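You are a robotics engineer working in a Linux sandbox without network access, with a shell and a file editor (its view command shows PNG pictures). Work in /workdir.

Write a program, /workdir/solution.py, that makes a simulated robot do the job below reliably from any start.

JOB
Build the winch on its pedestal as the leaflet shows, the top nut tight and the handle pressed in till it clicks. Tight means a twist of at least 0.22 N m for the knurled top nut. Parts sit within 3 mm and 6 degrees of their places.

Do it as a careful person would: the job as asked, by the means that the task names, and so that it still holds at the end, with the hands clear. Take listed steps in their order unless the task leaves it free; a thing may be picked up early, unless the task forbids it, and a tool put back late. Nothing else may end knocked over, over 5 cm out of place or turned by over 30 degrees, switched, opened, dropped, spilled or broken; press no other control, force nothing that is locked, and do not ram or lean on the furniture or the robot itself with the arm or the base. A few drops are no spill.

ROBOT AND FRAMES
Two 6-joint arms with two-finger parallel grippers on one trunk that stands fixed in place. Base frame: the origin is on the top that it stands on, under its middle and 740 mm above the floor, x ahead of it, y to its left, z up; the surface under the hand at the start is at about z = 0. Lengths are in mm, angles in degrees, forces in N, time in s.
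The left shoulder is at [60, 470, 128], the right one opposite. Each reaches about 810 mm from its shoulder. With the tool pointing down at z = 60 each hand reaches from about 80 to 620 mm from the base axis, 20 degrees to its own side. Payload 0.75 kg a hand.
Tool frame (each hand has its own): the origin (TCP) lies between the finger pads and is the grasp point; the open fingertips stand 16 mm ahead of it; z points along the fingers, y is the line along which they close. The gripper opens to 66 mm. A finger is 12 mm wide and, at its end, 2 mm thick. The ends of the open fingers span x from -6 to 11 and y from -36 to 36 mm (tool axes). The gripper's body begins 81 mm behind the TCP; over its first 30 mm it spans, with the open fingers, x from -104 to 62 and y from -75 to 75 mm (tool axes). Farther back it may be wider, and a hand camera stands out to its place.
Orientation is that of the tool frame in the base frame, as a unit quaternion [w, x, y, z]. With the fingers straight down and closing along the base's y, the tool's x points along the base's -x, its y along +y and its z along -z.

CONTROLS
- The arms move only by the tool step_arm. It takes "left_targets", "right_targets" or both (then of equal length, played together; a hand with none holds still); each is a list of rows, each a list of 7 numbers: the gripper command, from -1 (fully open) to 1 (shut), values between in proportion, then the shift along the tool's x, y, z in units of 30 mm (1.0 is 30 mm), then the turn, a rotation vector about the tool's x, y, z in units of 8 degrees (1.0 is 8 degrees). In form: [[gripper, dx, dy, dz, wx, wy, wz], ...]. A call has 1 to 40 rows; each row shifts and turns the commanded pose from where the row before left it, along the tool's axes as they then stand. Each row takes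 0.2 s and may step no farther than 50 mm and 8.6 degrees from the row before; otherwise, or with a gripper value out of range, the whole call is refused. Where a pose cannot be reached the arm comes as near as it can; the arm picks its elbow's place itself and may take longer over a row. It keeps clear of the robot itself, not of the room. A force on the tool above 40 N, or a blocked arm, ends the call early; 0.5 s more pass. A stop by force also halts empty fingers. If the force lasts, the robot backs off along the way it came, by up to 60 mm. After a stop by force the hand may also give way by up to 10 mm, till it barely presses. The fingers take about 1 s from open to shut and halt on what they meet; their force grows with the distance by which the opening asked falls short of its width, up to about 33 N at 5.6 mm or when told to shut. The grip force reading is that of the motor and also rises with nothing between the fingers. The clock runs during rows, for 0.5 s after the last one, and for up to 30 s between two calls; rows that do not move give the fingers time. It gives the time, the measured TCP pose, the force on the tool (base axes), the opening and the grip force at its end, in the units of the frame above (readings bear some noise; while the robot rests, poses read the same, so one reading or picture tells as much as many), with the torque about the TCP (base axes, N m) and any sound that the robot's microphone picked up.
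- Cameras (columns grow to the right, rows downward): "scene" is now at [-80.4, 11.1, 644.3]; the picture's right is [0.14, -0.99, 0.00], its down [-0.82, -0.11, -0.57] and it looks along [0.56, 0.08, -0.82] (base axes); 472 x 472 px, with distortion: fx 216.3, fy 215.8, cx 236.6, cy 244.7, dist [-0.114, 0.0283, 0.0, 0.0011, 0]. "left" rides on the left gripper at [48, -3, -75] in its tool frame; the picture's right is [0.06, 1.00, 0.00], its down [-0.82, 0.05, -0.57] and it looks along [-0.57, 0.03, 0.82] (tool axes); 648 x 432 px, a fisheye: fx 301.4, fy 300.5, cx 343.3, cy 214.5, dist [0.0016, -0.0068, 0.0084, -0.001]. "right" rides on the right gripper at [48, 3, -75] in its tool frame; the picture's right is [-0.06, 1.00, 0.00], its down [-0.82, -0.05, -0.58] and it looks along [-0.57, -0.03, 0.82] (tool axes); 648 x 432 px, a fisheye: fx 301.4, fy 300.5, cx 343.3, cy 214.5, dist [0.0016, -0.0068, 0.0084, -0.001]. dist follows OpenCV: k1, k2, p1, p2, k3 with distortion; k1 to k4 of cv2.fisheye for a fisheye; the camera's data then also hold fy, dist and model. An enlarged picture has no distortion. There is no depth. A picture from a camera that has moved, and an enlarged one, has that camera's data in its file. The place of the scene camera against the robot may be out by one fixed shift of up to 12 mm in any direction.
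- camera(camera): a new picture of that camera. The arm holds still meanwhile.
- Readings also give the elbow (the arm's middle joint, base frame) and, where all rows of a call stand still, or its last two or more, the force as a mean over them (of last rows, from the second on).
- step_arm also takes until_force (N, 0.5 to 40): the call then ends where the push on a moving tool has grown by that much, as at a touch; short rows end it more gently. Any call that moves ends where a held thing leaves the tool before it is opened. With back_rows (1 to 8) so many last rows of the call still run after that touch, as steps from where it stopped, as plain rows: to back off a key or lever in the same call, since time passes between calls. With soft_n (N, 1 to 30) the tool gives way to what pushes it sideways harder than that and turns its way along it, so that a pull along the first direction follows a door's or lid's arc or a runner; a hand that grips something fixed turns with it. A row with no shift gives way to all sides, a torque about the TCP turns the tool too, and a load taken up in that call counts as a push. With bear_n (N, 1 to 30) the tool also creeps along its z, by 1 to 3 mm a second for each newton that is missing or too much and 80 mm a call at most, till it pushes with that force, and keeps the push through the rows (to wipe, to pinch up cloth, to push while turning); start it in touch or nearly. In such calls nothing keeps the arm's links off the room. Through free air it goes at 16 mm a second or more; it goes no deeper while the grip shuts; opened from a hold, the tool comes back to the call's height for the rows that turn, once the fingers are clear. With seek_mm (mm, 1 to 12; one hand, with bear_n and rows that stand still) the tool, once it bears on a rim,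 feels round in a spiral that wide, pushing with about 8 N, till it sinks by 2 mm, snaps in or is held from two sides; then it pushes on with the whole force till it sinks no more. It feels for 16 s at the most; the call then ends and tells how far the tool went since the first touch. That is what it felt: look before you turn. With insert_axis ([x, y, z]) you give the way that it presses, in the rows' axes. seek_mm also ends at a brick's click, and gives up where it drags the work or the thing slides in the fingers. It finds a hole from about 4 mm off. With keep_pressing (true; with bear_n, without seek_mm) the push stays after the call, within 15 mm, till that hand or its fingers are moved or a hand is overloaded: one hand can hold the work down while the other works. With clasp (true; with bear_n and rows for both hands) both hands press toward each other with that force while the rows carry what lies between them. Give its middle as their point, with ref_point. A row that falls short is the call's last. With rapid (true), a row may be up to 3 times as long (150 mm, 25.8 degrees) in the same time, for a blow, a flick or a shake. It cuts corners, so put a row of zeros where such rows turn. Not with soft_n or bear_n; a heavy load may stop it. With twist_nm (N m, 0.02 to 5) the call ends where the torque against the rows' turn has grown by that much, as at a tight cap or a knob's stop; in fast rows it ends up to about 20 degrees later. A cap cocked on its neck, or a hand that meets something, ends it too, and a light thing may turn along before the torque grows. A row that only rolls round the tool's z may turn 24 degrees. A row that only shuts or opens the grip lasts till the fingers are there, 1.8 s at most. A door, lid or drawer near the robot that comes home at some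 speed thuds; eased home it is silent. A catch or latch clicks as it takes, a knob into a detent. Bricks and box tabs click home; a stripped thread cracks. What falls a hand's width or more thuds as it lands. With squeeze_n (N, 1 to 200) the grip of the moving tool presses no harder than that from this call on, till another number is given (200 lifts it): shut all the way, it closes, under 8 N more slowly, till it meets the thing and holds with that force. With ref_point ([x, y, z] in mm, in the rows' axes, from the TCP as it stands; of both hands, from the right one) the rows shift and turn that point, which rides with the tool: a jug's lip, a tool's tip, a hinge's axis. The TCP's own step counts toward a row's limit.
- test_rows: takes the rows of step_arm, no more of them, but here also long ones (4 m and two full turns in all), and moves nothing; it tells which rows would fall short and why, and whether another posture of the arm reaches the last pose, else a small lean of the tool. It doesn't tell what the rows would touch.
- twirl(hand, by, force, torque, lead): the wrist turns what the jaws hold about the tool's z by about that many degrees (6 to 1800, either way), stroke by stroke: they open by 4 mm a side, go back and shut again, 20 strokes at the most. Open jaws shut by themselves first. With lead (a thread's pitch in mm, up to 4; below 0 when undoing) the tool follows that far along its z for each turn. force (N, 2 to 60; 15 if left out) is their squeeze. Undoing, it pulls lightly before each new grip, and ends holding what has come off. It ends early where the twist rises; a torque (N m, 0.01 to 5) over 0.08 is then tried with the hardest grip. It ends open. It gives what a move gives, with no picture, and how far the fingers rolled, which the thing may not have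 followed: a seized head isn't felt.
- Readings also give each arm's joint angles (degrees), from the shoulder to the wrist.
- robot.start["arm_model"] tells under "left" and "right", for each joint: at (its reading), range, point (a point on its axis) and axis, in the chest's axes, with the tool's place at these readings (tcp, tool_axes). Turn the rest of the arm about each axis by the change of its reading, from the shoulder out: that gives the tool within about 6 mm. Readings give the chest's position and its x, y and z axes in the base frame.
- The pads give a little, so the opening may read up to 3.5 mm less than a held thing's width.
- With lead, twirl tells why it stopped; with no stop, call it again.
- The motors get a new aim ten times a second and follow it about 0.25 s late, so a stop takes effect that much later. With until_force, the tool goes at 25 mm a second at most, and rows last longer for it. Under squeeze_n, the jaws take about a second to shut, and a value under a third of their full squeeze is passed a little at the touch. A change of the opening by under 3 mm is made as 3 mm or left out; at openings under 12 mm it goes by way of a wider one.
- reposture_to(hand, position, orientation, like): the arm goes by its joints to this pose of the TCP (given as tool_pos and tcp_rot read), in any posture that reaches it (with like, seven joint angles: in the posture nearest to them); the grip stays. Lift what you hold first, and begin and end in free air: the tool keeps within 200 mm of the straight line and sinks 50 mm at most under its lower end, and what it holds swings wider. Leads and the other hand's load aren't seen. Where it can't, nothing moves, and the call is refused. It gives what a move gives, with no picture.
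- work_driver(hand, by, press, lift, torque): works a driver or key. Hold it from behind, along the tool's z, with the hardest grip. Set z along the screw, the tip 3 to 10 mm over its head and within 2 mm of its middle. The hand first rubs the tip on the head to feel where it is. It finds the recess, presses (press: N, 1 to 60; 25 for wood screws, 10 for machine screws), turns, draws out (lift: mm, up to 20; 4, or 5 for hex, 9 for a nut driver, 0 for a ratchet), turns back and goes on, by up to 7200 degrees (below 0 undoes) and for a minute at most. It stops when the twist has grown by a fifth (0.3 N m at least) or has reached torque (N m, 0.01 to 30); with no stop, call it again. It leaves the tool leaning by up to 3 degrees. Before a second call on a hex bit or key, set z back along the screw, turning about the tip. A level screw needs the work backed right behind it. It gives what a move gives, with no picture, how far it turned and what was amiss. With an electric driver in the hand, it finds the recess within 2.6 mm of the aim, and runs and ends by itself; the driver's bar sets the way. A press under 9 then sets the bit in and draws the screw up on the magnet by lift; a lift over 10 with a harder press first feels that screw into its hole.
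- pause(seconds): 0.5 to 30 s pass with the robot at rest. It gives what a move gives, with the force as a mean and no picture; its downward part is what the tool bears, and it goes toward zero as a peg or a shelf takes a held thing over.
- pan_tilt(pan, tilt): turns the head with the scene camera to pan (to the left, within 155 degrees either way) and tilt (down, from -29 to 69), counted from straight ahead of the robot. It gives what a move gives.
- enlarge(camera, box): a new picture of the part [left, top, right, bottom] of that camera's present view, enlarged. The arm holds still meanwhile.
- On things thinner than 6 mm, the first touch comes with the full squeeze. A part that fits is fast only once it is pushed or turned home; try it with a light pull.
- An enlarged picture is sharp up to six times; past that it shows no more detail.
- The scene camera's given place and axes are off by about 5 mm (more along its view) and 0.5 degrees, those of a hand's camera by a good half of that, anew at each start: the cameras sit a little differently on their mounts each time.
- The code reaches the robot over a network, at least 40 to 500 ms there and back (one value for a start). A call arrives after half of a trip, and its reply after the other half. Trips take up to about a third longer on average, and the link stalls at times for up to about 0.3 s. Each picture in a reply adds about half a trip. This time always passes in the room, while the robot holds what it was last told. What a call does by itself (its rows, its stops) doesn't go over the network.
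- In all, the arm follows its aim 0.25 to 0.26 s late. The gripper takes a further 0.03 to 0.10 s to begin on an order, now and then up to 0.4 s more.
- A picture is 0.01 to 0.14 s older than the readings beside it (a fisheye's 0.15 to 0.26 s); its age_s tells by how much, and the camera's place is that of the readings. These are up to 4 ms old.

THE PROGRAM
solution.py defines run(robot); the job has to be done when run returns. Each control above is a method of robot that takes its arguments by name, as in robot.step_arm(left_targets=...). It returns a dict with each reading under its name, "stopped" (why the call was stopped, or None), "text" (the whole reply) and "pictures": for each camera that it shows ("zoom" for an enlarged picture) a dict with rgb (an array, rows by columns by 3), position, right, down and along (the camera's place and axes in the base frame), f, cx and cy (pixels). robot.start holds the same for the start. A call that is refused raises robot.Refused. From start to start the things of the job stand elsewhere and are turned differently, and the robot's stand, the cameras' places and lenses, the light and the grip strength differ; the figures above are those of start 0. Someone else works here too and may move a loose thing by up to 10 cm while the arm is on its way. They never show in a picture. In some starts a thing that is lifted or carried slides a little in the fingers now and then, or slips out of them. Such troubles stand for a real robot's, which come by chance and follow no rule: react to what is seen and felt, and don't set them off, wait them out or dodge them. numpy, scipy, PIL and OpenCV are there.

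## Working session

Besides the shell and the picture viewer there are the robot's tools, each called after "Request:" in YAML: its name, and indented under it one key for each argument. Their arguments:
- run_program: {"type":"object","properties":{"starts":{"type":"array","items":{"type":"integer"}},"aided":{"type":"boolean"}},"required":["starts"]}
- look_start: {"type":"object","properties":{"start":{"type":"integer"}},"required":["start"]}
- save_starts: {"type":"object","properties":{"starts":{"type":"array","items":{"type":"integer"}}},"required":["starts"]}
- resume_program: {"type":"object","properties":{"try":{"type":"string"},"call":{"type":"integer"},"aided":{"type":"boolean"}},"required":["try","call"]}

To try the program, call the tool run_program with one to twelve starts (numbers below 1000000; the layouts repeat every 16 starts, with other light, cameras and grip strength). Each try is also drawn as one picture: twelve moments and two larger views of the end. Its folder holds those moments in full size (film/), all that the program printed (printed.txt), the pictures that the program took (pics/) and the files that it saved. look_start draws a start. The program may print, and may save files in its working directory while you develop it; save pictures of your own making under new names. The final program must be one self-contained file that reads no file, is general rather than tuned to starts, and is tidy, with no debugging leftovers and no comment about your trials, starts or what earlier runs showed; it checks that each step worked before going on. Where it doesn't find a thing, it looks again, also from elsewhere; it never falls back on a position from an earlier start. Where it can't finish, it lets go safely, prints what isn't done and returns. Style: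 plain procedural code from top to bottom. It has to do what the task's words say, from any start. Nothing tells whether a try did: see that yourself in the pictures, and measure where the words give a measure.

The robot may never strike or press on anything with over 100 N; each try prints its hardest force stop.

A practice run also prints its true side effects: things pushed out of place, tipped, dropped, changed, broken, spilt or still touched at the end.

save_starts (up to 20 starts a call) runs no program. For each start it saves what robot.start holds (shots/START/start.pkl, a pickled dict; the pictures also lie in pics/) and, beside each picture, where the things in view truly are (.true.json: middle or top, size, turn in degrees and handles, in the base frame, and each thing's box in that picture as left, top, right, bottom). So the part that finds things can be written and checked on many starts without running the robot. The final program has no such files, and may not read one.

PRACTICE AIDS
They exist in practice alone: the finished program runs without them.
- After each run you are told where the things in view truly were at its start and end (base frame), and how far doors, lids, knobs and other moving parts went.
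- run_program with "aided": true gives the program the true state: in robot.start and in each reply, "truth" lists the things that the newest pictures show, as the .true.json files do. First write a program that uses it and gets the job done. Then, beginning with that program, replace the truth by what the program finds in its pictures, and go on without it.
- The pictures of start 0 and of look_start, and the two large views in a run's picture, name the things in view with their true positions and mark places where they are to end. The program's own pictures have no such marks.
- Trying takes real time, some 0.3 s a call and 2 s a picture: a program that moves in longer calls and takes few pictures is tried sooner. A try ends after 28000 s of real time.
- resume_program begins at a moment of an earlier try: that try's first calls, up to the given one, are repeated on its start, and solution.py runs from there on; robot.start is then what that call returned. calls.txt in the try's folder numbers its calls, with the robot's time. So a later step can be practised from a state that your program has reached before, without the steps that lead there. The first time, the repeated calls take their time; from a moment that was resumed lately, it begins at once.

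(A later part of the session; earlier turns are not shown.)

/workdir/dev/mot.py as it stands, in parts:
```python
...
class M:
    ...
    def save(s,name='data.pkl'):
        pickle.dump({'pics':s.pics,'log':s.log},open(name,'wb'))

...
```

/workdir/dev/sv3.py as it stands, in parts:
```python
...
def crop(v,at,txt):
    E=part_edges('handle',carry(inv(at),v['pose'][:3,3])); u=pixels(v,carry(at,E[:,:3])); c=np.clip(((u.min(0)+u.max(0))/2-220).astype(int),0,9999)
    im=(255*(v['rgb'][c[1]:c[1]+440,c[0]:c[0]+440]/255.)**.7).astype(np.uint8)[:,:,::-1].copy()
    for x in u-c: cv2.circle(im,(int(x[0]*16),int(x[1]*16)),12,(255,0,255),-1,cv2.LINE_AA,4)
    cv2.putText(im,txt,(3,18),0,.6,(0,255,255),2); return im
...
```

Request:
run_program:
  starts: [208,209,210,211,212,213,214,215]

```text
start 208: the program ran to its end; ended at 2210 s after 1173 calls; force stops 0; side effects: none; picture: runs/054_start208/film.png
truly, at the start (base frame, mm): gear pin middle [648.0, -153.0, 15.0], turned 21.0 degrees; gear middle [524.0, 147.0, 6.0], turned 44.0 degrees; gear pin middle [369.0, -113.0, 15.0], turned 104.0 degrees; gear middle [314.0, -210.0, 6.0], turned 86.0 degrees; pawl middle [565.0, -144.0, 7.0], turned -152.0 degrees; pawl middle [433.0, -264.0, 7.0], turned 112.0 degrees; pawl middle [327.0, -155.0, 7.0], turned 128.0 degrees; pawl middle [283.0, -126.0, 7.0], turned -9.0 degrees; drum washer middle [495.0, -204.0, 15.0], turned -90.0 degrees; roller cage middle [386.0, -222.0, 12.0], turned -104.0 degrees; roller cage middle [632.0, -267.0, 12.0], turned -73.0 degrees; spacer middle [305.0, -289.0, 5.0], turned -46.0 degrees; drum middle [402.0, 284.0, 50.0], turned -89.0 degrees; deep jaw middle [340.0, 459.0, 17.0], turned 14.0 degrees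; stripper ring middle [502.0, 48.0, 5.0], turned -38.0 degrees; flat jaw middle [272.0, 290.0, 8.0], turned 169.0 degrees
truly, at the end (base frame, mm): gear pin middle [380.0, 65.0, 40.0], turned 47.0 degrees; gear middle [380.0, 136.0, 43.0], turned 45.0 degrees; gear pin middle [380.0, 135.0, 40.0], turned 77.0 degrees; gear middle [380.0, 64.0, 43.0], turned -67.0 degrees; pawl middle [406.0, 99.0, 128.0], turned 90.0 degrees; pawl middle [409.0, 122.0, 40.0], turned 141.0 degrees; pawl middle [354.0, 100.0, 128.0], turned -91.0 degrees; roller cage middle [380.0, 100.0, 103.0], turned -148.0 degrees; spacer middle [380.0, 100.0, 86.0], turned 107.0 degrees; drum middle [380.0, 99.0, 76.0], turned -91.0 degrees; deep jaw middle [380.0, 101.0, 134.0], turned -73.0 degrees; stripper ring middle [380.0, 101.0, 145.0], turned 70.0 degrees; flat jaw middle [380.0, 100.0, 158.0], turned 107.0 degrees; feeder arm middle [363.0, 99.0, 170.0], turned -90.0 degrees; spindle middle [380.0, 100.0, 145.0], turned 165.0 degrees; knurled top nut middle [380.0, 100.0, 181.0], turned 59.0 degrees
Mishap: the pawl is not under the hand.

start 209: the program ran to its end; ended at 2770 s after 1194 calls; force stops 0; side effects: none; picture: runs/054_start209/film.png
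truly, at the start (base frame, mm): gear pin middle [287.0, -99.0, 15.0], turned -4.0 degrees; gear middle [435.0, -32.0, 6.0], turned -163.0 degrees; gear pin middle [470.0, 75.0, 15.0], turned 6.0 degrees; gear middle [123.0, -144.0, 6.0], turned -110.0 degrees; pawl middle [481.0, 21.0, 7.0], turned -35.0 degrees; pawl middle [314.0, 170.0, 7.0], turned -18.0 degrees; pawl middle [362.0, -252.0, 7.0], turned 115.0 degrees; pawl middle [507.0, -26.0, 7.0], turned 158.0 degrees; drum washer middle [445.0, -254.0, 15.0], turned -90.0 degrees; roller cage middle [216.0, -61.0, 12.0], turned -11.0 degrees; roller cage middle [542.0, -284.0, 12.0], turned 161.0 degrees; spacer middle [357.0, -87.0, 5.0], turned 86.0 degrees; drum middle [350.0, 270.0, 50.0], turned -14.0 degrees; deep jaw middle [378.0, 467.0, 17.0], turned -54.0 degrees; stripper ring middle [130.0, 343.0, 5.0], turned 147.0 degrees; flat jaw middle [164.0, 25.0, 8.0], turned 94.0 degrees
truly, at the end (base frame, mm): gear pin middle [330.0, 15.0, 40.0], turned 73.0 degrees; gear middle [329.0, 15.0, 43.0], turned -45.0 degrees; gear pin middle [330.0, 85.0, 40.0], turned -34.0 degrees; gear middle [329.0, 86.0, 43.0], turned -66.0 degrees; pawl middle [300.0, 28.0, 40.0], turned -39.0 degrees; pawl middle [304.0, 51.0, 128.0], turned -90.0 degrees; pawl middle [359.0, 72.0, 40.0], turned 141.0 degrees; pawl middle [357.0, 50.0, 128.0], turned 89.0 degrees; drum washer middle [330.0, 50.0, 54.0], turned 140.0 degrees; roller cage middle [330.0, 50.0, 103.0], turned -97.0 degrees; spacer middle [330.0, 50.0, 86.0], turned 172.0 degrees; drum middle [331.0, 51.0, 76.0], turned -91.0 degrees; deep jaw middle [330.0, 50.0, 134.0], turned 163.0 degrees; stripper ring middle [330.0, 49.0, 145.0], turned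 70.0 degrees; flat jaw middle [330.0, 50.0, 158.0], turned 5.0 degrees; feeder arm middle [313.0, 51.0, 170.0], turned -90.0 degrees

start 210: the program ran to its end; ended at 2172 s after 1154 calls; force stops 0; side effects: none; picture: runs/054_start210/film.png
truly, at the start (base frame, mm): gear pin middle [319.0, -367.0, 15.0], turned 167.0 degrees; gear middle [540.0, -288.0, 6.0], turned -173.0 degrees; gear pin middle [545.0, 47.0, 15.0], turned -89.0 degrees; gear middle [507.0, -121.0, 6.0], turned -17.0 degrees; pawl middle [272.0, -248.0, 7.0], turned 91.0 degrees; pawl middle [344.0, -246.0, 7.0], turned 6.0 degrees; pawl middle [334.0, -152.0, 7.0], turned -161.0 degrees; pawl middle [250.0, -204.0, 7.0], turned -159.0 degrees; drum washer middle [445.0, -354.0, 15.0], turned -90.0 degrees; roller cage middle [441.0, 31.0, 12.0], turned -104.0 degrees; roller cage middle [139.0, -280.0, 12.0], turned -128.0 degrees; spacer middle [267.0, -442.0, 5.0], turned -159.0 degrees; drum middle [299.0, 147.0, 50.0], turned 152.0 degrees; deep jaw middle [610.0, 273.0, 17.0], turned 4.0 degrees; stripper ring middle [88.0, 103.0, 5.0], turned 174.0 degrees; flat jaw middle [146.0, 311.0, 8.0], turned 63.0 degrees
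truly, at the end (base frame, mm): gear middle [331.0, -84.0, 43.0], turned 112.0 degrees; drum washer middle [330.0, -50.0, 54.0], turned -104.0 degrees; roller cage middle [330.0, -50.0, 103.0], turned -66.0 degrees; drum middle [330.0, -49.0, 76.0], turned 87.0 degrees; deep jaw middle [330.0, -50.0, 134.0], turned -6.0 degrees; stripper ring middle [329.0, -50.0, 145.0], turned -148.0 degrees; flat jaw middle [330.0, -50.0, 158.0], turned -126.0 degrees; feeder arm middle [313.0, -51.0, 170.0], turned -89.0 degrees; spindle middle [330.0, -50.0, 145.0], turned 89.0 degrees; knurled top nut middle [330.0, -50.0, 181.0], turned 90.0 degrees; lock-in handle middle [329.0, -147.0, 252.0], turned -91.0 degrees

start 211: the program ran to its end; ended at 2313 s after 1207 calls; force stops 0; side effects: none; picture: runs/054_start211/film.png
truly, at the start (base frame, mm): gear pin middle [280.0, -337.0, 15.0], turned -103.0 degrees; gear middle [194.0, -27.0, 6.0], turned 163.0 degrees; gear pin middle [297.0, -362.0, 15.0], turned 86.0 degrees; gear middle [112.0, -277.0, 6.0], turned -21.0 degrees; pawl middle [434.0, -148.0, 7.0], turned -93.0 degrees; pawl middle [313.0, -212.0, 7.0], turned -157.0 degrees; pawl middle [273.0, 43.0, 7.0], turned -75.0 degrees; pawl middle [184.0, -225.0, 7.0], turned 0.0 degrees; drum washer middle [495.0, -304.0, 15.0], turned -90.0 degrees; roller cage middle [505.0, -23.0, 12.0], turned 98.0 degrees; roller cage middle [275.0, -147.0, 12.0], turned 178.0 degrees; spacer middle [541.0, -396.0, 5.0], turned -115.0 degrees; drum middle [399.0, 168.0, 50.0], turned -88.0 degrees; deep jaw middle [408.0, 297.0, 17.0], turned -95.0 degrees; stripper ring middle [137.0, 46.0, 5.0], turned 179.0 degrees; flat jaw middle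 [161.0, 338.0, 8.0], turned -104.0 degrees
truly, at the end (base frame, mm): gear middle [380.0, 35.0, 43.0], turned 158.0 degrees; pawl middle [409.0, 22.0, 40.0], turned 141.0 degrees; roller cage middle [380.0, 0.0, 103.0], turned 142.0 degrees; drum middle [381.0, 0.0, 76.0], turned -90.0 degrees; deep jaw middle [380.0, 1.0, 134.0], turned 79.0 degrees; stripper ring middle [380.0, 0.0, 145.0], turned 90.0 degrees; flat jaw middle [380.0, 0.0, 158.0], turned -44.0 degrees; feeder arm middle [363.0, 0.0, 170.0], turned -89.0 degrees; spindle middle [380.0, 0.0, 145.0], turned 102.0 degrees; knurled top nut middle [380.0, 0.0, 181.0], turned 33.0 degrees; lock-in handle middle [378.0, -97.0, 253.0], turned -91.0 degrees
Mishap: the pin slipped out.

start 212: the program ran to its end; ended at 2275 s after 1199 calls; force stops 1, the hardest at 50 N; side effects: none; picture: runs/054_start212/film.png
truly, at the start (base frame, mm): gear pin middle [565.0, 206.0, 15.0], turned -99.0 degrees; gear middle [344.0, -91.0, 6.0], turned 3.0 degrees; gear pin middle [528.0, 10.0, 15.0], turned 95.0 degrees; gear middle [595.0, -87.0, 6.0], turned 132.0 degrees; pawl middle [386.0, -23.0, 7.0], turned -94.0 degrees; pawl middle [415.0, -28.0, 7.0], turned -38.0 degrees; pawl middle [324.0, 59.0, 7.0], turned -25.0 degrees; pawl middle [262.0, 182.0, 7.0], turned -45.0 degrees; drum washer middle [495.0, -104.0, 15.0], turned -90.0 degrees; roller cage middle [224.0, -116.0, 12.0], turned 78.0 degrees; roller cage middle [210.0, 189.0, 12.0], turned -78.0 degrees; spacer middle [512.0, 123.0, 5.0], turned -87.0 degrees; drum middle [405.0, 370.0, 50.0], turned -177.0 degrees; deep jaw middle [408.0, 603.0, 17.0], turned -154.0 degrees; stripper ring middle [497.0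, 239.0, 5.0], turned -128.0 degrees; flat jaw middle [209.0, 532.0, 8.0], turned -7.0 degrees
truly, at the end (base frame, mm): gear pin middle [380.0, 235.0, 40.0], turned -171.0 degrees; gear middle [379.0, 235.0, 43.0], turned -23.0 degrees; gear pin middle [380.0, 165.0, 40.0], turned 146.0 degrees; pawl middle [410.0, 222.0, 40.0], turned 141.0 degrees; pawl middle [350.0, 178.0, 40.0], turned -39.0 degrees; pawl middle [354.0, 199.0, 128.0], turned -90.0 degrees; roller cage middle [380.0, 200.0, 103.0], turned -126.0 degrees; roller cage middle [380.0, 200.0, 69.0], turned -13.0 degrees; spacer middle [380.0, 200.0, 86.0], turned 47.0 degrees; drum middle [381.0, 200.0, 76.0], turned -91.0 degrees; deep jaw middle [380.0, 200.0, 134.0], turned 6.0 degrees; stripper ring middle [381.0, 199.0, 145.0], turned 10.0 degrees; flat jaw middle [380.0, 200.0, 158.0], turned -156.0 degrees; feeder arm middle [364.0, 200.0, 170.0], turned -89.0 degrees; spindle middle [380.0, 200.0, 145.0], turned 12.0 degrees; knurled top nut middle [380.0, 200.0, 181.0], turned -1.0 degrees

start 213: the program ran to its end; ended at 2699 s after 1307 calls; force stops 0; side effects: none; picture: runs/054_start213/film.png
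truly, at the start (base frame, mm): gear pin middle [669.0, -297.0, 15.0], turned 116.0 degrees; gear middle [409.0, -248.0, 6.0], turned -153.0 degrees; gear pin middle [413.0, -167.0, 15.0], turned -117.0 degrees; gear middle [525.0, -53.0, 6.0], turned 93.0 degrees; pawl middle [442.0, -138.0, 7.0], turned -68.0 degrees; pawl middle [479.0, -66.0, 7.0], turned -30.0 degrees; pawl middle [289.0, -141.0, 7.0], turned 142.0 degrees; pawl middle [262.0, -347.0, 7.0], turned -31.0 degrees; drum washer middle [495.0, -304.0, 15.0], turned -90.0 degrees; roller cage middle [154.0, -73.0, 12.0], turned 33.0 degrees; roller cage middle [261.0, -246.0, 12.0], turned -55.0 degrees; spacer middle [574.0, -278.0, 5.0], turned 154.0 degrees; drum middle [363.0, 189.0, 50.0], turned -174.0 degrees; deep jaw middle [129.0, 153.0, 17.0], turned -141.0 degrees; stripper ring middle [333.0, 460.0, 5.0], turned 173.0 degrees; flat jaw middle [182.0, 288.0, 8.0], turned 70.0 degrees
truly, at the end (base frame, mm): gear middle [380.0, -36.0, 43.0], turned 114.0 degrees; gear middle [379.0, 35.0, 43.0], turned 45.0 degrees; pawl middle [351.0, -22.0, 40.0], turned -39.0 degrees; pawl middle [354.0, 2.0, 128.0], turned -92.0 degrees; pawl middle [407.0, -1.0, 128.0], turned 86.0 degrees; drum washer middle [380.0, 0.0, 54.0], turned -88.0 degrees; spacer middle [380.0, 0.0, 86.0], turned 165.0 degrees; drum middle [380.0, 1.0, 76.0], turned 86.0 degrees; deep jaw middle [379.0, 0.0, 134.0], turned -132.0 degrees; stripper ring middle [379.0, 0.0, 145.0], turned -83.0 degrees; flat jaw middle [380.0, 0.0, 158.0], turned 127.0 degrees; feeder arm middle [363.0, 0.0, 170.0], turned -90.0 degrees; spindle middle [380.0, 0.0, 145.0], turned -15.0 degrees; knurled top nut middle [380.0, 0.0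, 181.0], turned -18.0 degrees; lock-in handle middle [381.0, -97.0, 252.0], turned -89.0 degrees
Mishap: the left arm cannot reach.

start 214: the program ran to its end; ended at 2172 s after 1161 calls; force stops 0; side effects: none; picture: runs/054_start214/film.png
truly, at the start (base frame, mm): gear pin middle [289.0, -93.0, 15.0], turned 40.0 degrees; gear middle [240.0, -108.0, 6.0], turned 94.0 degrees; gear pin middle [510.0, 130.0, 15.0], turned -6.0 degrees; gear middle [340.0, -94.0, 6.0], turned 117.0 degrees; pawl middle [319.0, -156.0, 7.0], turned 18.0 degrees; pawl middle [282.0, -179.0, 7.0], turned 131.0 degrees; pawl middle [523.0, 15.0, 7.0], turned -71.0 degrees; pawl middle [257.0, -252.0, 7.0], turned 123.0 degrees; drum washer middle [445.0, -254.0, 15.0], turned -90.0 degrees; roller cage middle [406.0, -344.0, 12.0], turned -40.0 degrees; roller cage middle [287.0, -313.0, 12.0], turned 178.0 degrees; spacer middle [538.0, -236.0, 5.0], turned -57.0 degrees; drum middle [306.0, 270.0, 50.0], turned -84.0 degrees; deep jaw middle [286.0, 465.0, 17.0], turned 90.0 degrees; stripper ring middle [146.0, 36.0, 5.0], turned 35.0 degrees; flat jaw middle [111.0, 274.0, 8.0], turned 126.0 degrees
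truly, at the end (base frame, mm): gear pin middle [330.0, 16.0, 40.0], turned -80.0 degrees; gear middle [329.0, 85.0, 43.0], turned 112.0 degrees; gear pin middle [330.0, 85.0, 40.0], turned -123.0 degrees; gear middle [331.0, 16.0, 43.0], turned 113.0 degrees; pawl middle [300.0, 29.0, 40.0], turned -39.0 degrees; pawl middle [359.0, 72.0, 40.0], turned 141.0 degrees; pawl middle [305.0, 49.0, 128.0], turned -88.0 degrees; pawl middle [357.0, 52.0, 128.0], turned 92.0 degrees; drum washer middle [330.0, 50.0, 54.0], turned 154.0 degrees; roller cage middle [330.0, 50.0, 103.0], turned -175.0 degrees; roller cage middle [330.0, 50.0, 69.0], turned -89.0 degrees; spacer middle [330.0, 50.0, 86.0], turned -97.0 degrees; drum middle [331.0, 50.0, 76.0], turned 93.0 degrees; deep jaw middle [330.0, 50.0, 134.0], turned 48.0 degrees; stripper ring middle [330.0, 50.0, 145.0], turned -124.0 degrees; flat jaw middle [330.0, 50.0, 158.0], turned 105.0 degrees

start 215: the program ran to its end; ended at 2033 s after 1125 calls; force stops 0; side effects: none; picture: runs/054_start215/film.png
truly, at the start (base frame, mm): gear pin middle [156.0, 159.0, 15.0], turned 41.0 degrees; gear middle [450.0, 98.0, 6.0], turned -2.0 degrees; gear pin middle [610.0, -107.0, 15.0], turned -145.0 degrees; gear middle [226.0, -90.0, 6.0], turned -11.0 degrees; pawl middle [225.0, 34.0, 7.0], turned 1.0 degrees; pawl middle [403.0, -213.0, 7.0], turned -146.0 degrees; pawl middle [267.0, 26.0, 7.0], turned -22.0 degrees; pawl middle [311.0, 26.0, 7.0], turned -92.0 degrees; drum washer middle [442.0, -153.0, 15.0], turned -93.0 degrees; roller cage middle [365.0, 13.0, 12.0], turned 90.0 degrees; roller cage middle [174.0, 8.0, 12.0], turned 77.0 degrees; spacer middle [180.0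, -280.0, 5.0], turned 28.0 degrees; drum middle [291.0, 387.0, 50.0], turned -74.0 degrees; deep jaw middle [616.0, 508.0, 17.0], turned -87.0 degrees; stripper ring middle [214.0, 258.0, 5.0], turned -62.0 degrees; flat jaw middle [296.0, 568.0, 8.0], turned 94.0 degrees
truly, at the end (base frame, mm): gear pin middle [330.0, 185.0, 40.0], turned -74.0 degrees; gear middle [330.0, 115.0, 43.0], turned -135.0 degrees; gear pin middle [330.0, 115.0, 40.0], turned -73.0 degrees; gear middle [330.0, 185.0, 43.0], turned -45.0 degrees; pawl middle [356.0, 151.0, 128.0], turned 92.0 degrees; pawl middle [300.0, 129.0, 40.0], turned -39.0 degrees; pawl middle [303.0, 149.0, 128.0], turned -89.0 degrees; pawl middle [360.0, 172.0, 40.0], turned 141.0 degrees; drum washer middle [330.0, 150.0, 54.0], turned 178.0 degrees; roller cage middle [330.0, 150.0, 69.0], turned -78.0 degrees; roller cage middle [330.0, 150.0, 103.0], turned -57.0 degrees; spacer middle [330.0, 150.0, 86.0], turned -89.0 degrees; drum middle [329.0, 150.0, 76.0], turned -89.0 degrees; deep jaw middle [330.0, 150.0, 134.0], turned -144.0 degrees; stripper ring middle [330.0, 151.0, 145.0], turned 38.0 degrees; flat jaw middle [331.0, 150.0, 158.0], turned -46.0 degrees
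```

```bash
cd /workdir; for s in 208 209 210 211 212 213 214 215; do echo $s; cat runs/054_start$s/printed.txt; done; ls runs/054_start208 runs/054_start208/film; python -c "
from PIL import Image
print(Image.open('runs/054_start208/film.png').size)"
```

```text
208
Mishap: the pawl is not under the hand.
209
210
211
Mishap: the pin slipped out.
212
213
Mishap: the left arm cannot reach.
214
215
runs/054_start208:
calls.txt
film
film.png
pics
printed.txt
solution.py

runs/054_start208/film:
00_0s.png
01_52s.png
02_116s.png
03_222s.png
04_349s.png
05_556s.png
06_761s.png
07_1001s.png
08_1233s.png
09_1517s.png
10_1867s.png
11_2210s.png
(1280, 1000)
```

View /workdir/runs/054_start208/film.png

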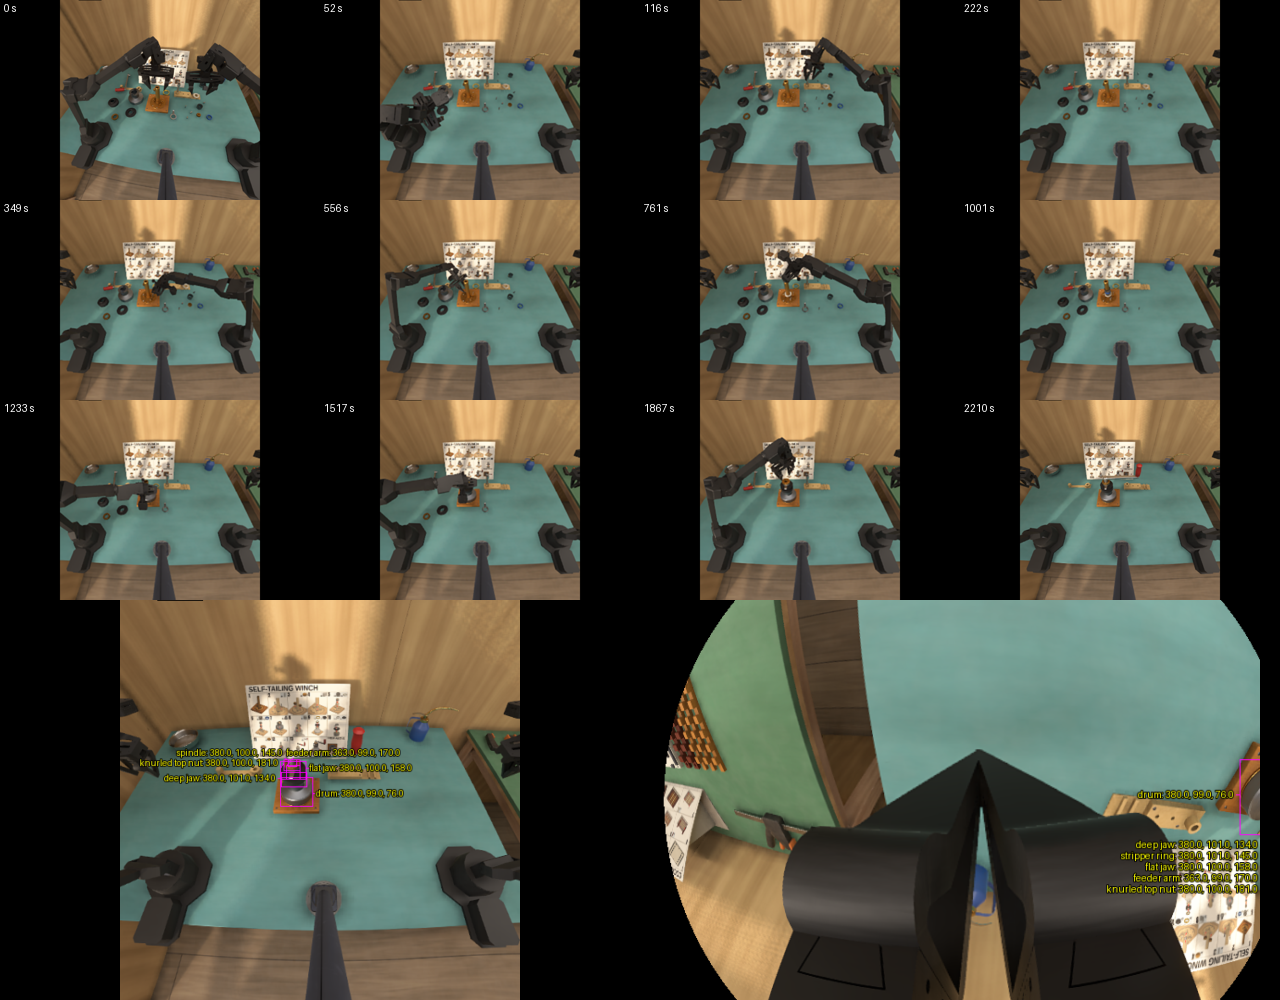

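```bash
cd /workdir; cat > dev/ends.py <<'EOF'
import sys, glob
from PIL import Image, ImageDraw
run = sys.argv[1]
dirs = sorted(glob.glob('/workdir/runs/%s_start*' % run))
sheet = Image.new('RGB', (4 * 480, 2 * 420))
for k, d in enumerate(dirs):
    f = sorted(glob.glob(d + '/film/11_*.png'))[0]
    im = Image.open(f).convert('RGB')
    w, h = im.size
    im = im.crop((int(w * .2), int(h * .17), int(w * .8), int(h * .695))).resize((480, 420), Image.LANCZOS)
    ImageDraw.Draw(im).text((4, 4), d.split('/')[-1], fill='red')
    sheet.paste(im, (k % 4 * 480, k // 4 * 420))
sheet.save('/workdir/v/ends.png')
print(w, h)
EOF
python dev/ends.py 054; for s in 208 209 210 211 212 213 214 215; do echo $s $(grep -c -i 'click\|snap' runs/054_start$s/calls.txt); done; tail -5 runs/054_start209/calls.txt | cut -c1-250
```

```text
640 400
208 0
209 0
210 0
211 0
212 0
213 0
214 0
215 0
1190 2756.8 s step_arm
1191 2761.1 s step_arm
1192 2763.1 s step_arm
1193 2763.6 s enlarge
1194 2770.1 s step_arm
```

View /workdir/v/ends.png

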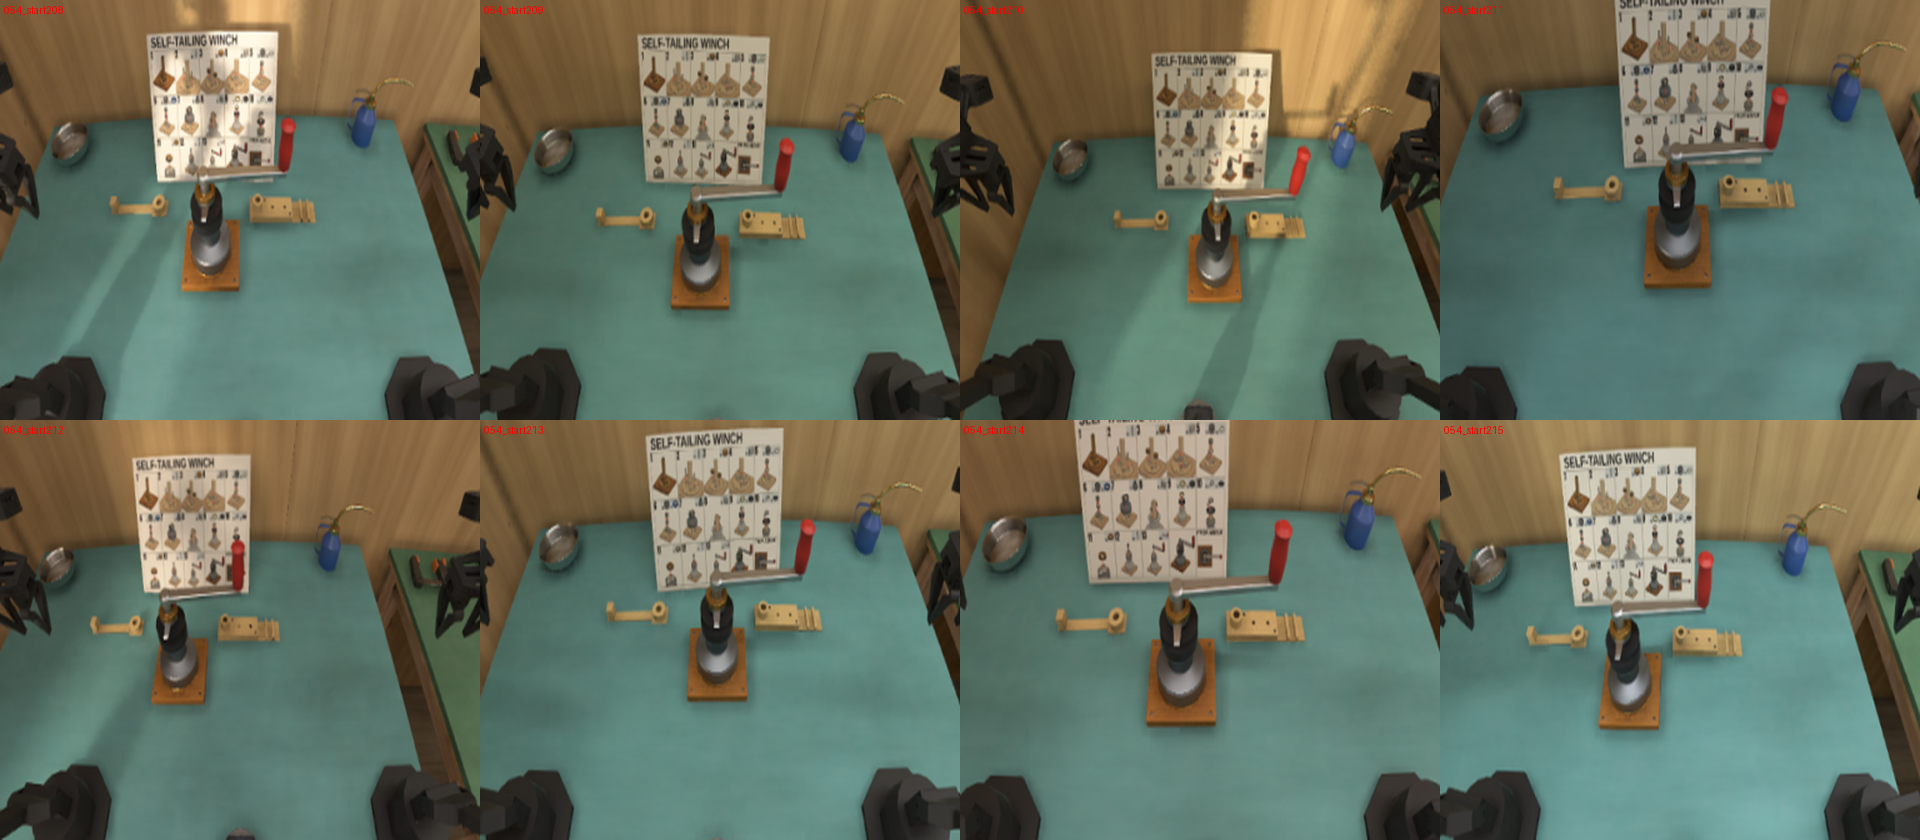

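```bash
cd /workdir; grep -v 'step_arm$\|enlarge$' runs/054_start212/calls.txt | head -30; echo; grep -v 'step_arm$\|enlarge$' runs/054_start213/calls.txt | head -30; echo; cat dev/mont.py | head -40; python - <<'EOF'
import numpy as np
for s in (208,209,213):
    t=[float(l.split()[1]) for l in open('/workdir/runs/054_start%d/calls.txt'%s) if l[0].isdigit()]
    d=np.diff(t); print(s,[(int(k+2),round(d[k])) for k in np.flatnonzero(d>22)])
EOF
```

```text
1 0.8 s reposture_to
3 3.6 s reposture_to
5 7.8 s pan_tilt
6 8.0 s camera
416 721.5 s reposture_to
1029 1929.9 s reposture_to
1042 1949.1 s reposture_to

1 0.8 s reposture_to
3 3.7 s reposture_to
5 8.0 s pan_tilt
6 8.2 s camera
1102 2217.4 s reposture_to
1119 2246.4 s reposture_to

"""python dev/mont.py RUNDIR n1 n2 a:b ... -> v/a.png montage of a try's own pictures by call number"""
import sys,glob,cv2,numpy as np,json,os
d='/workdir/runs/'+sys.argv[1]+'/pics/'
fs={int(os.path.basename(f).split('_')[0]):f for f in glob.glob(d+'*.png')}
ns=[]
for a in sys.argv[2:]:
    if ':' in a: x,y=map(int,a.split(':')); ns+=[n for n in sorted(fs) if x<=n<=y]
    else: ns.append(int(a))
W=5 if len(ns)>8 else 4 if len(ns)>4 else 2; S=1400//W
T=[]
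for n in ns:
    im=cv2.imread(fs[n]); k=S/max(im.shape[:2]); im=cv2.resize(im,None,fx=k,fy=k,interpolation=cv2.INTER_AREA)
    t=np.zeros((S,S,3),np.uint8); t[:im.shape[0],:im.shape[1]]=(255*(im/255.)**.75)[:S,:S]
    p=json.load(open(fs[n][:-3]+'json'))['position']
    cv2.putText(t,'%d (%d,%d,%d)'%(n,*p),(3,14),0,0.45,(0,255,255),1,cv2.LINE_AA); T.append(t)
while len(T)%W: T.append(np.zeros((S,S,3),np.uint8))
cv2.imwrite('/workdir/v/a.png',np.vstack([np.hstack(T[i:i+W]) for i in range(0,len(T),W)]))
208 [(127, 34)]
209 [(127, 35)]
213 [(140, 33)]
```

```bash
cd /workdir; sed -n '400,420p' runs/054_start212/calls.txt | tr '\n' ';'; python dev/mont.py 054_start212 350:450
```

```text
400 692.6 s step_arm;401 694.2 s step_arm;402 695.6 s step_arm;403 697.1 s step_arm;404 698.6 s step_arm;405 699.9 s step_arm;406 705.8 s step_arm;407 707.3 s step_arm;408 709.4 s step_arm;409 711.1 s step_arm;410 712.8 s step_arm;411 714.3 s step_arm;412 715.8 s step_arm;413 717.2 s step_arm;414 718.5 s step_arm;415 720.6 s step_arm;416 721.5 s reposture_to;417 730.6 s step_arm;418 737.3 s step_arm;419 737.5 s enlarge;420 738.0 s enlarge;
```

View /workdir/v/a.png

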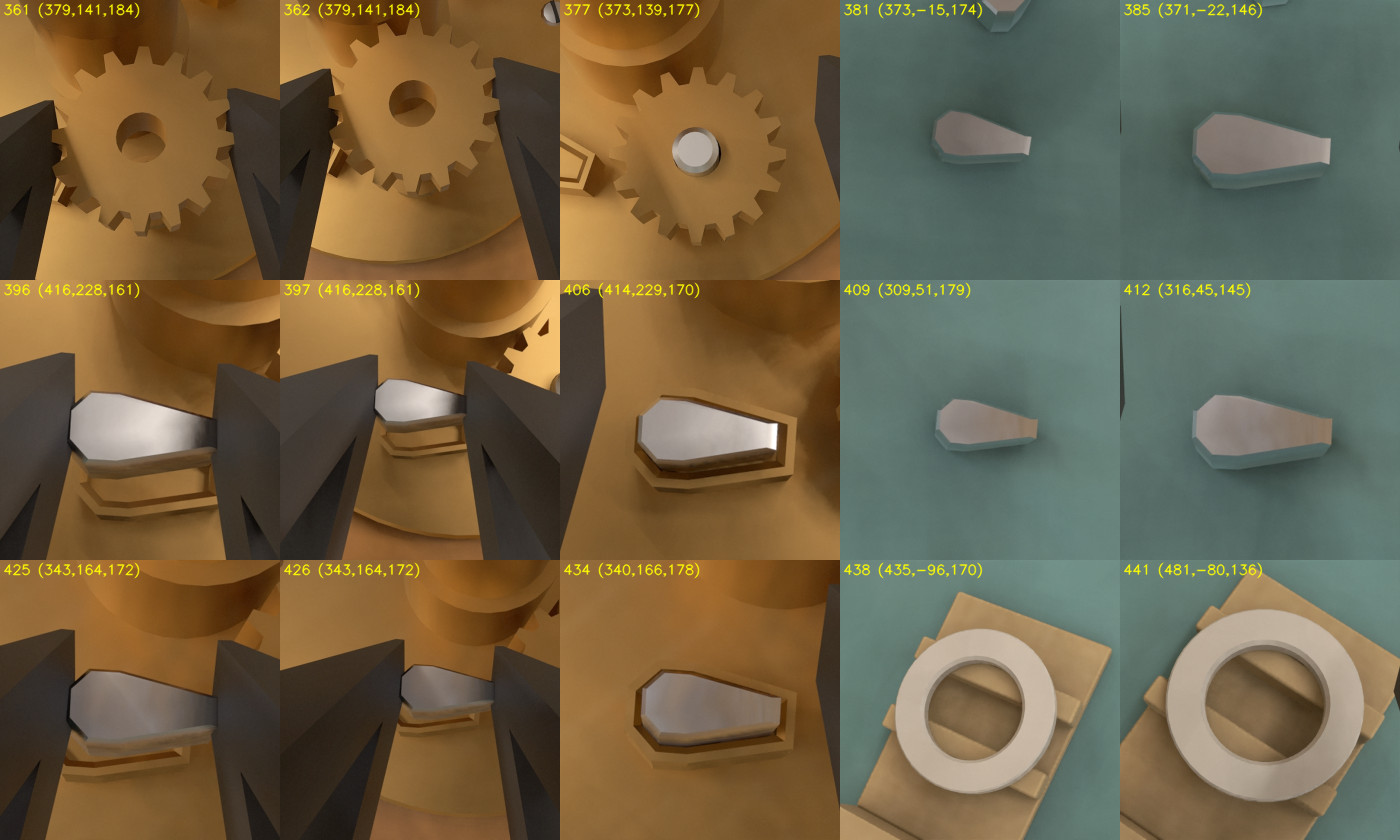

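```bash
cd /workdir; sed -n '375,432p' runs/054_start212/calls.txt | tr '\n' ';'; echo; sed -n '1015,1050p' runs/054_start212/calls.txt | tr '\n' ';'; echo; ls runs/054_start212/pics | grep png | sed -n '1,400p' | tr '\n' ' ' | cut -c1-3000; cat runs/054_start212/pics/412_zoom.json
```

```text
375 646.3 s step_arm;376 647.8 s step_arm;377 649.5 s step_arm;378 651.0 s step_arm;379 652.5 s step_arm;380 654.0 s step_arm;381 655.6 s step_arm;382 657.5 s step_arm;383 660.7 s step_arm;384 660.9 s enlarge;385 661.3 s enlarge;386 663.4 s step_arm;387 664.9 s step_arm;388 666.4 s step_arm;389 667.8 s step_arm;390 669.3 s step_arm;391 670.6 s step_arm;392 672.5 s step_arm;393 672.6 s enlarge;394 685.3 s step_arm;395 686.8 s step_arm;396 687.0 s enlarge;397 688.4 s step_arm;398 690.5 s step_arm;399 690.7 s enlarge;400 692.6 s step_arm;401 694.2 s step_arm;402 695.6 s step_arm;403 697.1 s step_arm;404 698.6 s step_arm;405 699.9 s step_arm;406 705.8 s step_arm;407 707.3 s step_arm;408 709.4 s step_arm;409 711.1 s step_arm;410 712.8 s step_arm;411 714.3 s step_arm;412 715.8 s step_arm;413 717.2 s step_arm;414 718.5 s step_arm;415 720.6 s step_arm;416 721.5 s reposture_to;417 730.6 s step_arm;418 737.3 s step_arm;419 737.5 s enlarge;420 738.0 s enlarge;421 740.1 s step_arm;422 741.6 s step_arm;423 743.1 s step_arm;424 744.6 s step_arm;425 746.0 s step_arm;426 747.5 s step_arm;427 749.0 s step_arm;428 750.5 s step_arm;429 752.0 s step_arm;430 753.6 s step_arm;431 753.8 s enlarge;432 754.2 s enlarge;
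1015 1901.4 s step_arm;1016 1903.4 s step_arm;1017 1904.6 s step_arm;1018 1910.0 s step_arm;1019 1910.2 s enlarge;1020 1911.9 s step_arm;1021 1913.4 s step_arm;1022 1914.8 s step_arm;1023 1916.3 s step_arm;1024 1918.1 s step_arm;1025 1924.5 s step_arm;1026 1925.8 s step_arm;1027 1927.8 s step_arm;1028 1929.0 s step_arm;1029 1929.9 s reposture_to;1030 1933.5 s step_arm;1031 1933.6 s enlarge;1032 1935.3 s step_arm;1033 1936.8 s step_arm;1034 1938.3 s step_arm;1035 1939.8 s step_arm;1036 1941.3 s step_arm;1037 1943.2 s step_arm;1038 1944.3 s step_arm;1039 1945.6 s step_arm;1040 1947.5 s step_arm;1041 1947.6 s enlarge;1042 1949.1 s reposture_to;1043 1952.3 s step_arm;1044 1954.0 s step_arm;1045 1954.1 s enlarge;1046 1955.8 s step_arm;1047 1960.6 s step_arm;1048 1960.8 s enlarge;1049 1962.7 s step_arm;1050 1964.2 s step_arm;
000_left.png 000_right.png 000_scene.png 007_scene.png 008_zoom.png 010_zoom.png 012_zoom.png 015_zoom.png 017_zoom.png 020_zoom.png 022_zoom.png 025_zoom.png 027_zoom.png 030_zoom.png 032_zoom.png 035_zoom.png 038_zoom.png 040_zoom.png 043_zoom.png 047_zoom.png 049_zoom.png 051_zoom.png 054_zoom.png 057_zoom.png 059_zoom.png 062_zoom.png 065_zoom.png 067_zoom.png 070_zoom.png 072_zoom.png 075_zoom.png 077_zoom.png 079_zoom.png 083_zoom.png 084_zoom.png 085_zoom.png 086_zoom.png 089_zoom.png 090_zoom.png 091_zoom.png 092_zoom.png 094_zoom.png 095_zoom.png 096_zoom.png 097_zoom.png 099_zoom.png 1005_zoom.png 100_zoom.png 1019_zoom.png 101_zoom.png 1034_zoom.png 103_zoom.png 1044_zoom.png 1056_zoom.png 105_zoom.png 106_zoom.png 1071_zoom.png 107_zoom.png 1080_zoom.png 108_zoom.png 1092_zoom.png 1102_zoom.png 1106_zoom.png 1109_zoom.png 110_zoom.png 111_zoom.png 1123_zoom.png 1127_zoom.png 1129_zoom.png 112_zoom.png 113_zoom.png 1146_zoom.png 1150_zoom.png 1152_zoom.png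 1155_zoom.png 1161_zoom.png 1176_zoom.png 1178_zoom.png 117_zoom.png 1181_zoom.png 118_zoom.png 1190_zoom.png 1195_zoom.png 1197_zoom.png 119_zoom.png 120_zoom.png 1229_zoom.png 122_zoom.png 1233_zoom.png 123_zoom.png 1244_zoom.png 1248_zoom.png 124_zoom.png 125_zoom.png 1262_zoom.png 128_zoom.png 129_zoom.png 130_zoom.png 131_zoom.png 133_zoom.png 134_zoom.png 135_zoom.png 136_zoom.png 138_zoom.png 139_zoom.png 140_zoom.png 141_zoom.png 144_zoom.png 145_zoom.png 146_zoom.png 147_zoom.png 151_zoom.png 152_zoom.png 153_zoom.png 154_zoom.png 156_zoom.png 157_zoom.png 158_zoom.png 159_zoom.png 162_zoom.png 163_zoom.png 164_zoom.png 165_zoom.png 167_zoom.png 168_zoom.png 169_zoom.png 170_zoom.png 172_zoom.png 173_zoom.png 174_zoom.png 175_zoom.png 177_zoom.png 178_zoom.png 179_zoom.png 180_zoom.png 183_zoom.png 184_zoom.png 185_zoom.png 186_zoom.png 188_zoom.png 189_zoom.png 190_zoom.png 191_zoom.png 193_zoom.png 194_zoom.png 195_zoom.png 196_zoom.png 200_zoom.png 201_zoom.png 202_zoom.png 203_zoom.png 205_zoom.png 206_zoom.png 207_zoom.png 208_zoom.png 210_zoom.png 211_zoom.png 212_zoom.png 213_zoom.png 217_zoom.png 219_zoom.png 222_zoom.png 225_zoom.png 239_zoom.png 240_zoom.png 256_zoom.png 260_zoom.png 263_zoom.png 283_zoom.png 284_zoom.png 304_zoom.png 309_zoom.png 312_zoom.png 320_zoom.png 321_zoom.png 333_zoom.png 338_zoom.png 341_zoom.png 361_zoom.png 362_zoom.png 377_zoom.png 381_zoom.png 385_zoom.png 396_zoom.png 397_zoom.png 406_zoom.png 409_zoom.png 412_zoom.png 425_zoom.png 426_zoom.png 434_zoom.png 438_zoom.png 441_zoom.png 462_zoom.png 463_zoom.png 474_zoom.png 475_zoom.png 494_zoom.png 495_zoom.png 523_zoom.png 527_zoom.png 531_zoom.png 540_zoom.png 541_zoom.png 561_zoom.png 564_zoom.png 567_zoom.png 585_zoom.png 586_zoom.png 603_zoom.png 604_zoom.png 630_zoom.png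 633_zoom.png 636_zoom.png 649_zoom.png 650_zoom.png 680_zoom.png 684_zoom.png 686_zoom.png 696_zoom.png 701_zoom.png 703_zoom.png 732_zoom.png 735_zoom.png 738_zoom.png 748_zoom.png 749_zoom.png 756_zoom.png 759
{"position": [316.1, 45.4, 145.7], "right": [0.9163, -0.396, 0.0598], "down": [-0.3945, -0.9182, -0.0353], "along": [0.0688, 0.0087, -0.9976], "f": 2291.3, "cx": 381.7, "cy": 659.1, "age_s": 0.193}
```

```bash
cd /workdir; cat > dev/map.py <<'EOF'
"""python dev/map.py RUNDIR call -> numbers of the pictures round that call"""
import sys,glob,os
d='/workdir/runs/'+sys.argv[1]
calls=[(int(l.split()[0]),float(l.split()[1])) for l in open(d+'/calls.txt') if l.rstrip().endswith('enlarge')]
pics=sorted(int(os.path.basename(f).split('_')[0]) for f in glob.glob(d+'/pics/*_zoom.png'))
print(len(calls),len(pics))
for c in map(int,sys.argv[2:]):
    print([(cl,t,p) for (cl,t),p in zip(calls,pics) if abs(cl-c)<35])
EOF
python dev/map.py 054_start212 416 1029 1042; python dev/map.py 054_start213 1102 1119
```

```text
263 263
[(384, 660.9, 425), (385, 661.3, 426), (393, 672.6, 434), (396, 687.0, 438), (399, 690.7, 441), (419, 737.5, 462), (420, 738.0, 463), (431, 753.8, 474), (432, 754.2, 475), (450, 780.4, 494)]
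[(996, 1856.5, 1056), (1010, 1886.7, 1071), (1019, 1910.2, 1080), (1031, 1933.6, 1092), (1041, 1947.6, 1102), (1045, 1954.1, 1106), (1048, 1960.8, 1109), (1061, 1982.9, 1123)]
[(1010, 1886.7, 1071), (1019, 1910.2, 1080), (1031, 1933.6, 1092), (1041, 1947.6, 1102), (1045, 1954.1, 1106), (1048, 1960.8, 1109), (1061, 1982.9, 1123), (1065, 1991.4, 1127), (1067, 1999.9, 1129)]
232 232
[(1079, 2166.3, 1143), (1094, 2201.0, 1158), (1106, 2227.1, 1170), (1118, 2244.9, 1183), (1123, 2256.8, 1188), (1126, 2263.8, 1191), (1135, 2282.3, 1200)]
[(1094, 2201.0, 1158), (1106, 2227.1, 1170), (1118, 2244.9, 1183), (1123, 2256.8, 1188), (1126, 2263.8, 1191), (1135, 2282.3, 1200), (1139, 2289.9, 1204), (1141, 2298.8, 1206)]
```

```bash
cd /workdir; python - <<'EOF'
import glob,os,json
for s in (213,209):
    d='/workdir/runs/054_start%d'%s
    calls=[(int(l.split()[0]),float(l.split()[1])) for l in open(d+'/calls.txt') if l.rstrip().endswith('enlarge')]
    pics=sorted(glob.glob(d+'/pics/*_zoom.png'),key=lambda f:int(os.path.basename(f).split('_')[0]))
    print(s,' '.join('%s@%d'%(os.path.basename(f).split('_')[0],t) for (c,t),f in zip(calls,pics) if t>250))
EOF
```

```text
213 168@272 170@276 174@293 177@297 201@346 202@347 224@380 228@390 231@394 248@424 249@425 267@451 268@451 290@482 294@494 298@502 312@528 313@529 335@560 339@570 342@575 353@595 354@596 364@612 368@625 371@630 382@658 391@682 394@686 405@711 406@712 420@732 424@746 427@750 437@767 438@768 456@794 460@809 464@813 473@830 474@831 496@869 499@876 502@882 510@897 511@898 540@946 544@957 547@961 556@978 557@979 581@1019 584@1031 587@1035 597@1053 598@1054 617@1085 620@1095 623@1101 635@1129 646@1158 648@1166 658@1189 663@1198 665@1205 692@1257 695@1272 698@1276 704@1290 705@1290 717@1309 721@1322 731@1345 735@1360 748@1386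 751@1394 754@1399 763@1416 774@1439 777@1443 786@1461 787@1461 798@1477 801@1487 813@1514 817@1529 829@1552 832@1561 835@1569 842@1583 843@1584 862@1615 865@1625 867@1628 876@1646 877@1646 895@1675 898@1681 901@1685 913@1707 914@1708 937@1743 940@1754 943@1758 951@1775 952@1775 974@1811 979@1824 989@1839 993@1852 996@1857 1007@1878 1008@1879 1027@1908 1031@1913 1051@1957 1067@1993 1086@2032 1098@2062 1111@2093 1122@2120 1143@2166 1158@2201 1170@2227 1183@2244 1188@2256 1191@2263 1200@2282 1204@2289 1206@2298 1234@2345 1239@2376 1241@2379 1244@2393 1252@2416 1255@2428 1271@2479 1273@2483 1277@2495 1286@2517 1300@2555 1302@2559 1305@2565 1313@2587 1317@2595 1319@2601 1358@2661 1362@2674 1374@2695
209 157@281 159@285 162@299 165@304 173@319 174@320 187@341 190@353 194@358 203@383 204@384 216@404 220@418 224@422 238@451 239@452 255@480 260@496 263@503 277@533 289@553 292@558 300@578 301@578 322@613 325@628 328@635 339@657 353@690 356@695 369@730 370@731 379@747 383@766 387@772 395@793 405@816 408@821 417@839 418@840 429@858 433@873 436@878 448@909 449@910 468@950 473@968 476@976 485@998 486@998 506@1038 509@1048 512@1053 527@1092 528@1092 550@1131 551@1131 569@1167 572@1175 575@1179 585@1207 586@1208 609@1251 613@1276 615@1284 623@1303 627@1312 630@1319 651@1369 654@1384 658@1390 668@1418 680@1444 683@1449 694@1476 695@1476 708@1499 711@1510 723@1538 725@1546 729@1553 741@1580 750@1601 753@1608 761@1626 762@1627 781@1659 784@1666 797@1696 799@1706 813@1735 815@1743 825@1766 827@1776 830@1781 841@1811 842@1811 858@1840 861@1851 863@1854 870@1871 871@1872 887@1902 891@1915 894@1920 904@1950 905@1951 914@1969 917@1981 920@1986 928@2007 929@2008 949@2041 953@2060 956@2065 964@2085 965@2086 986@2121 989@2128 1006@2168 1019@2201 1036@2239 1056@2286 1069@2320 1079@2348 1097@2388 1109@2420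 1124@2449 1134@2466 1140@2479 1143@2487 1154@2511 1158@2520 1160@2527 1181@2566 1184@2588 1186@2593 1189@2605 1200@2629 1206@2642 1208@2648 1248@2724 1252@2739 1263@2763
```

```bash
cd /workdir; python dev/mont.py 054_start213 1200:1374
```

```text
(no output)
```

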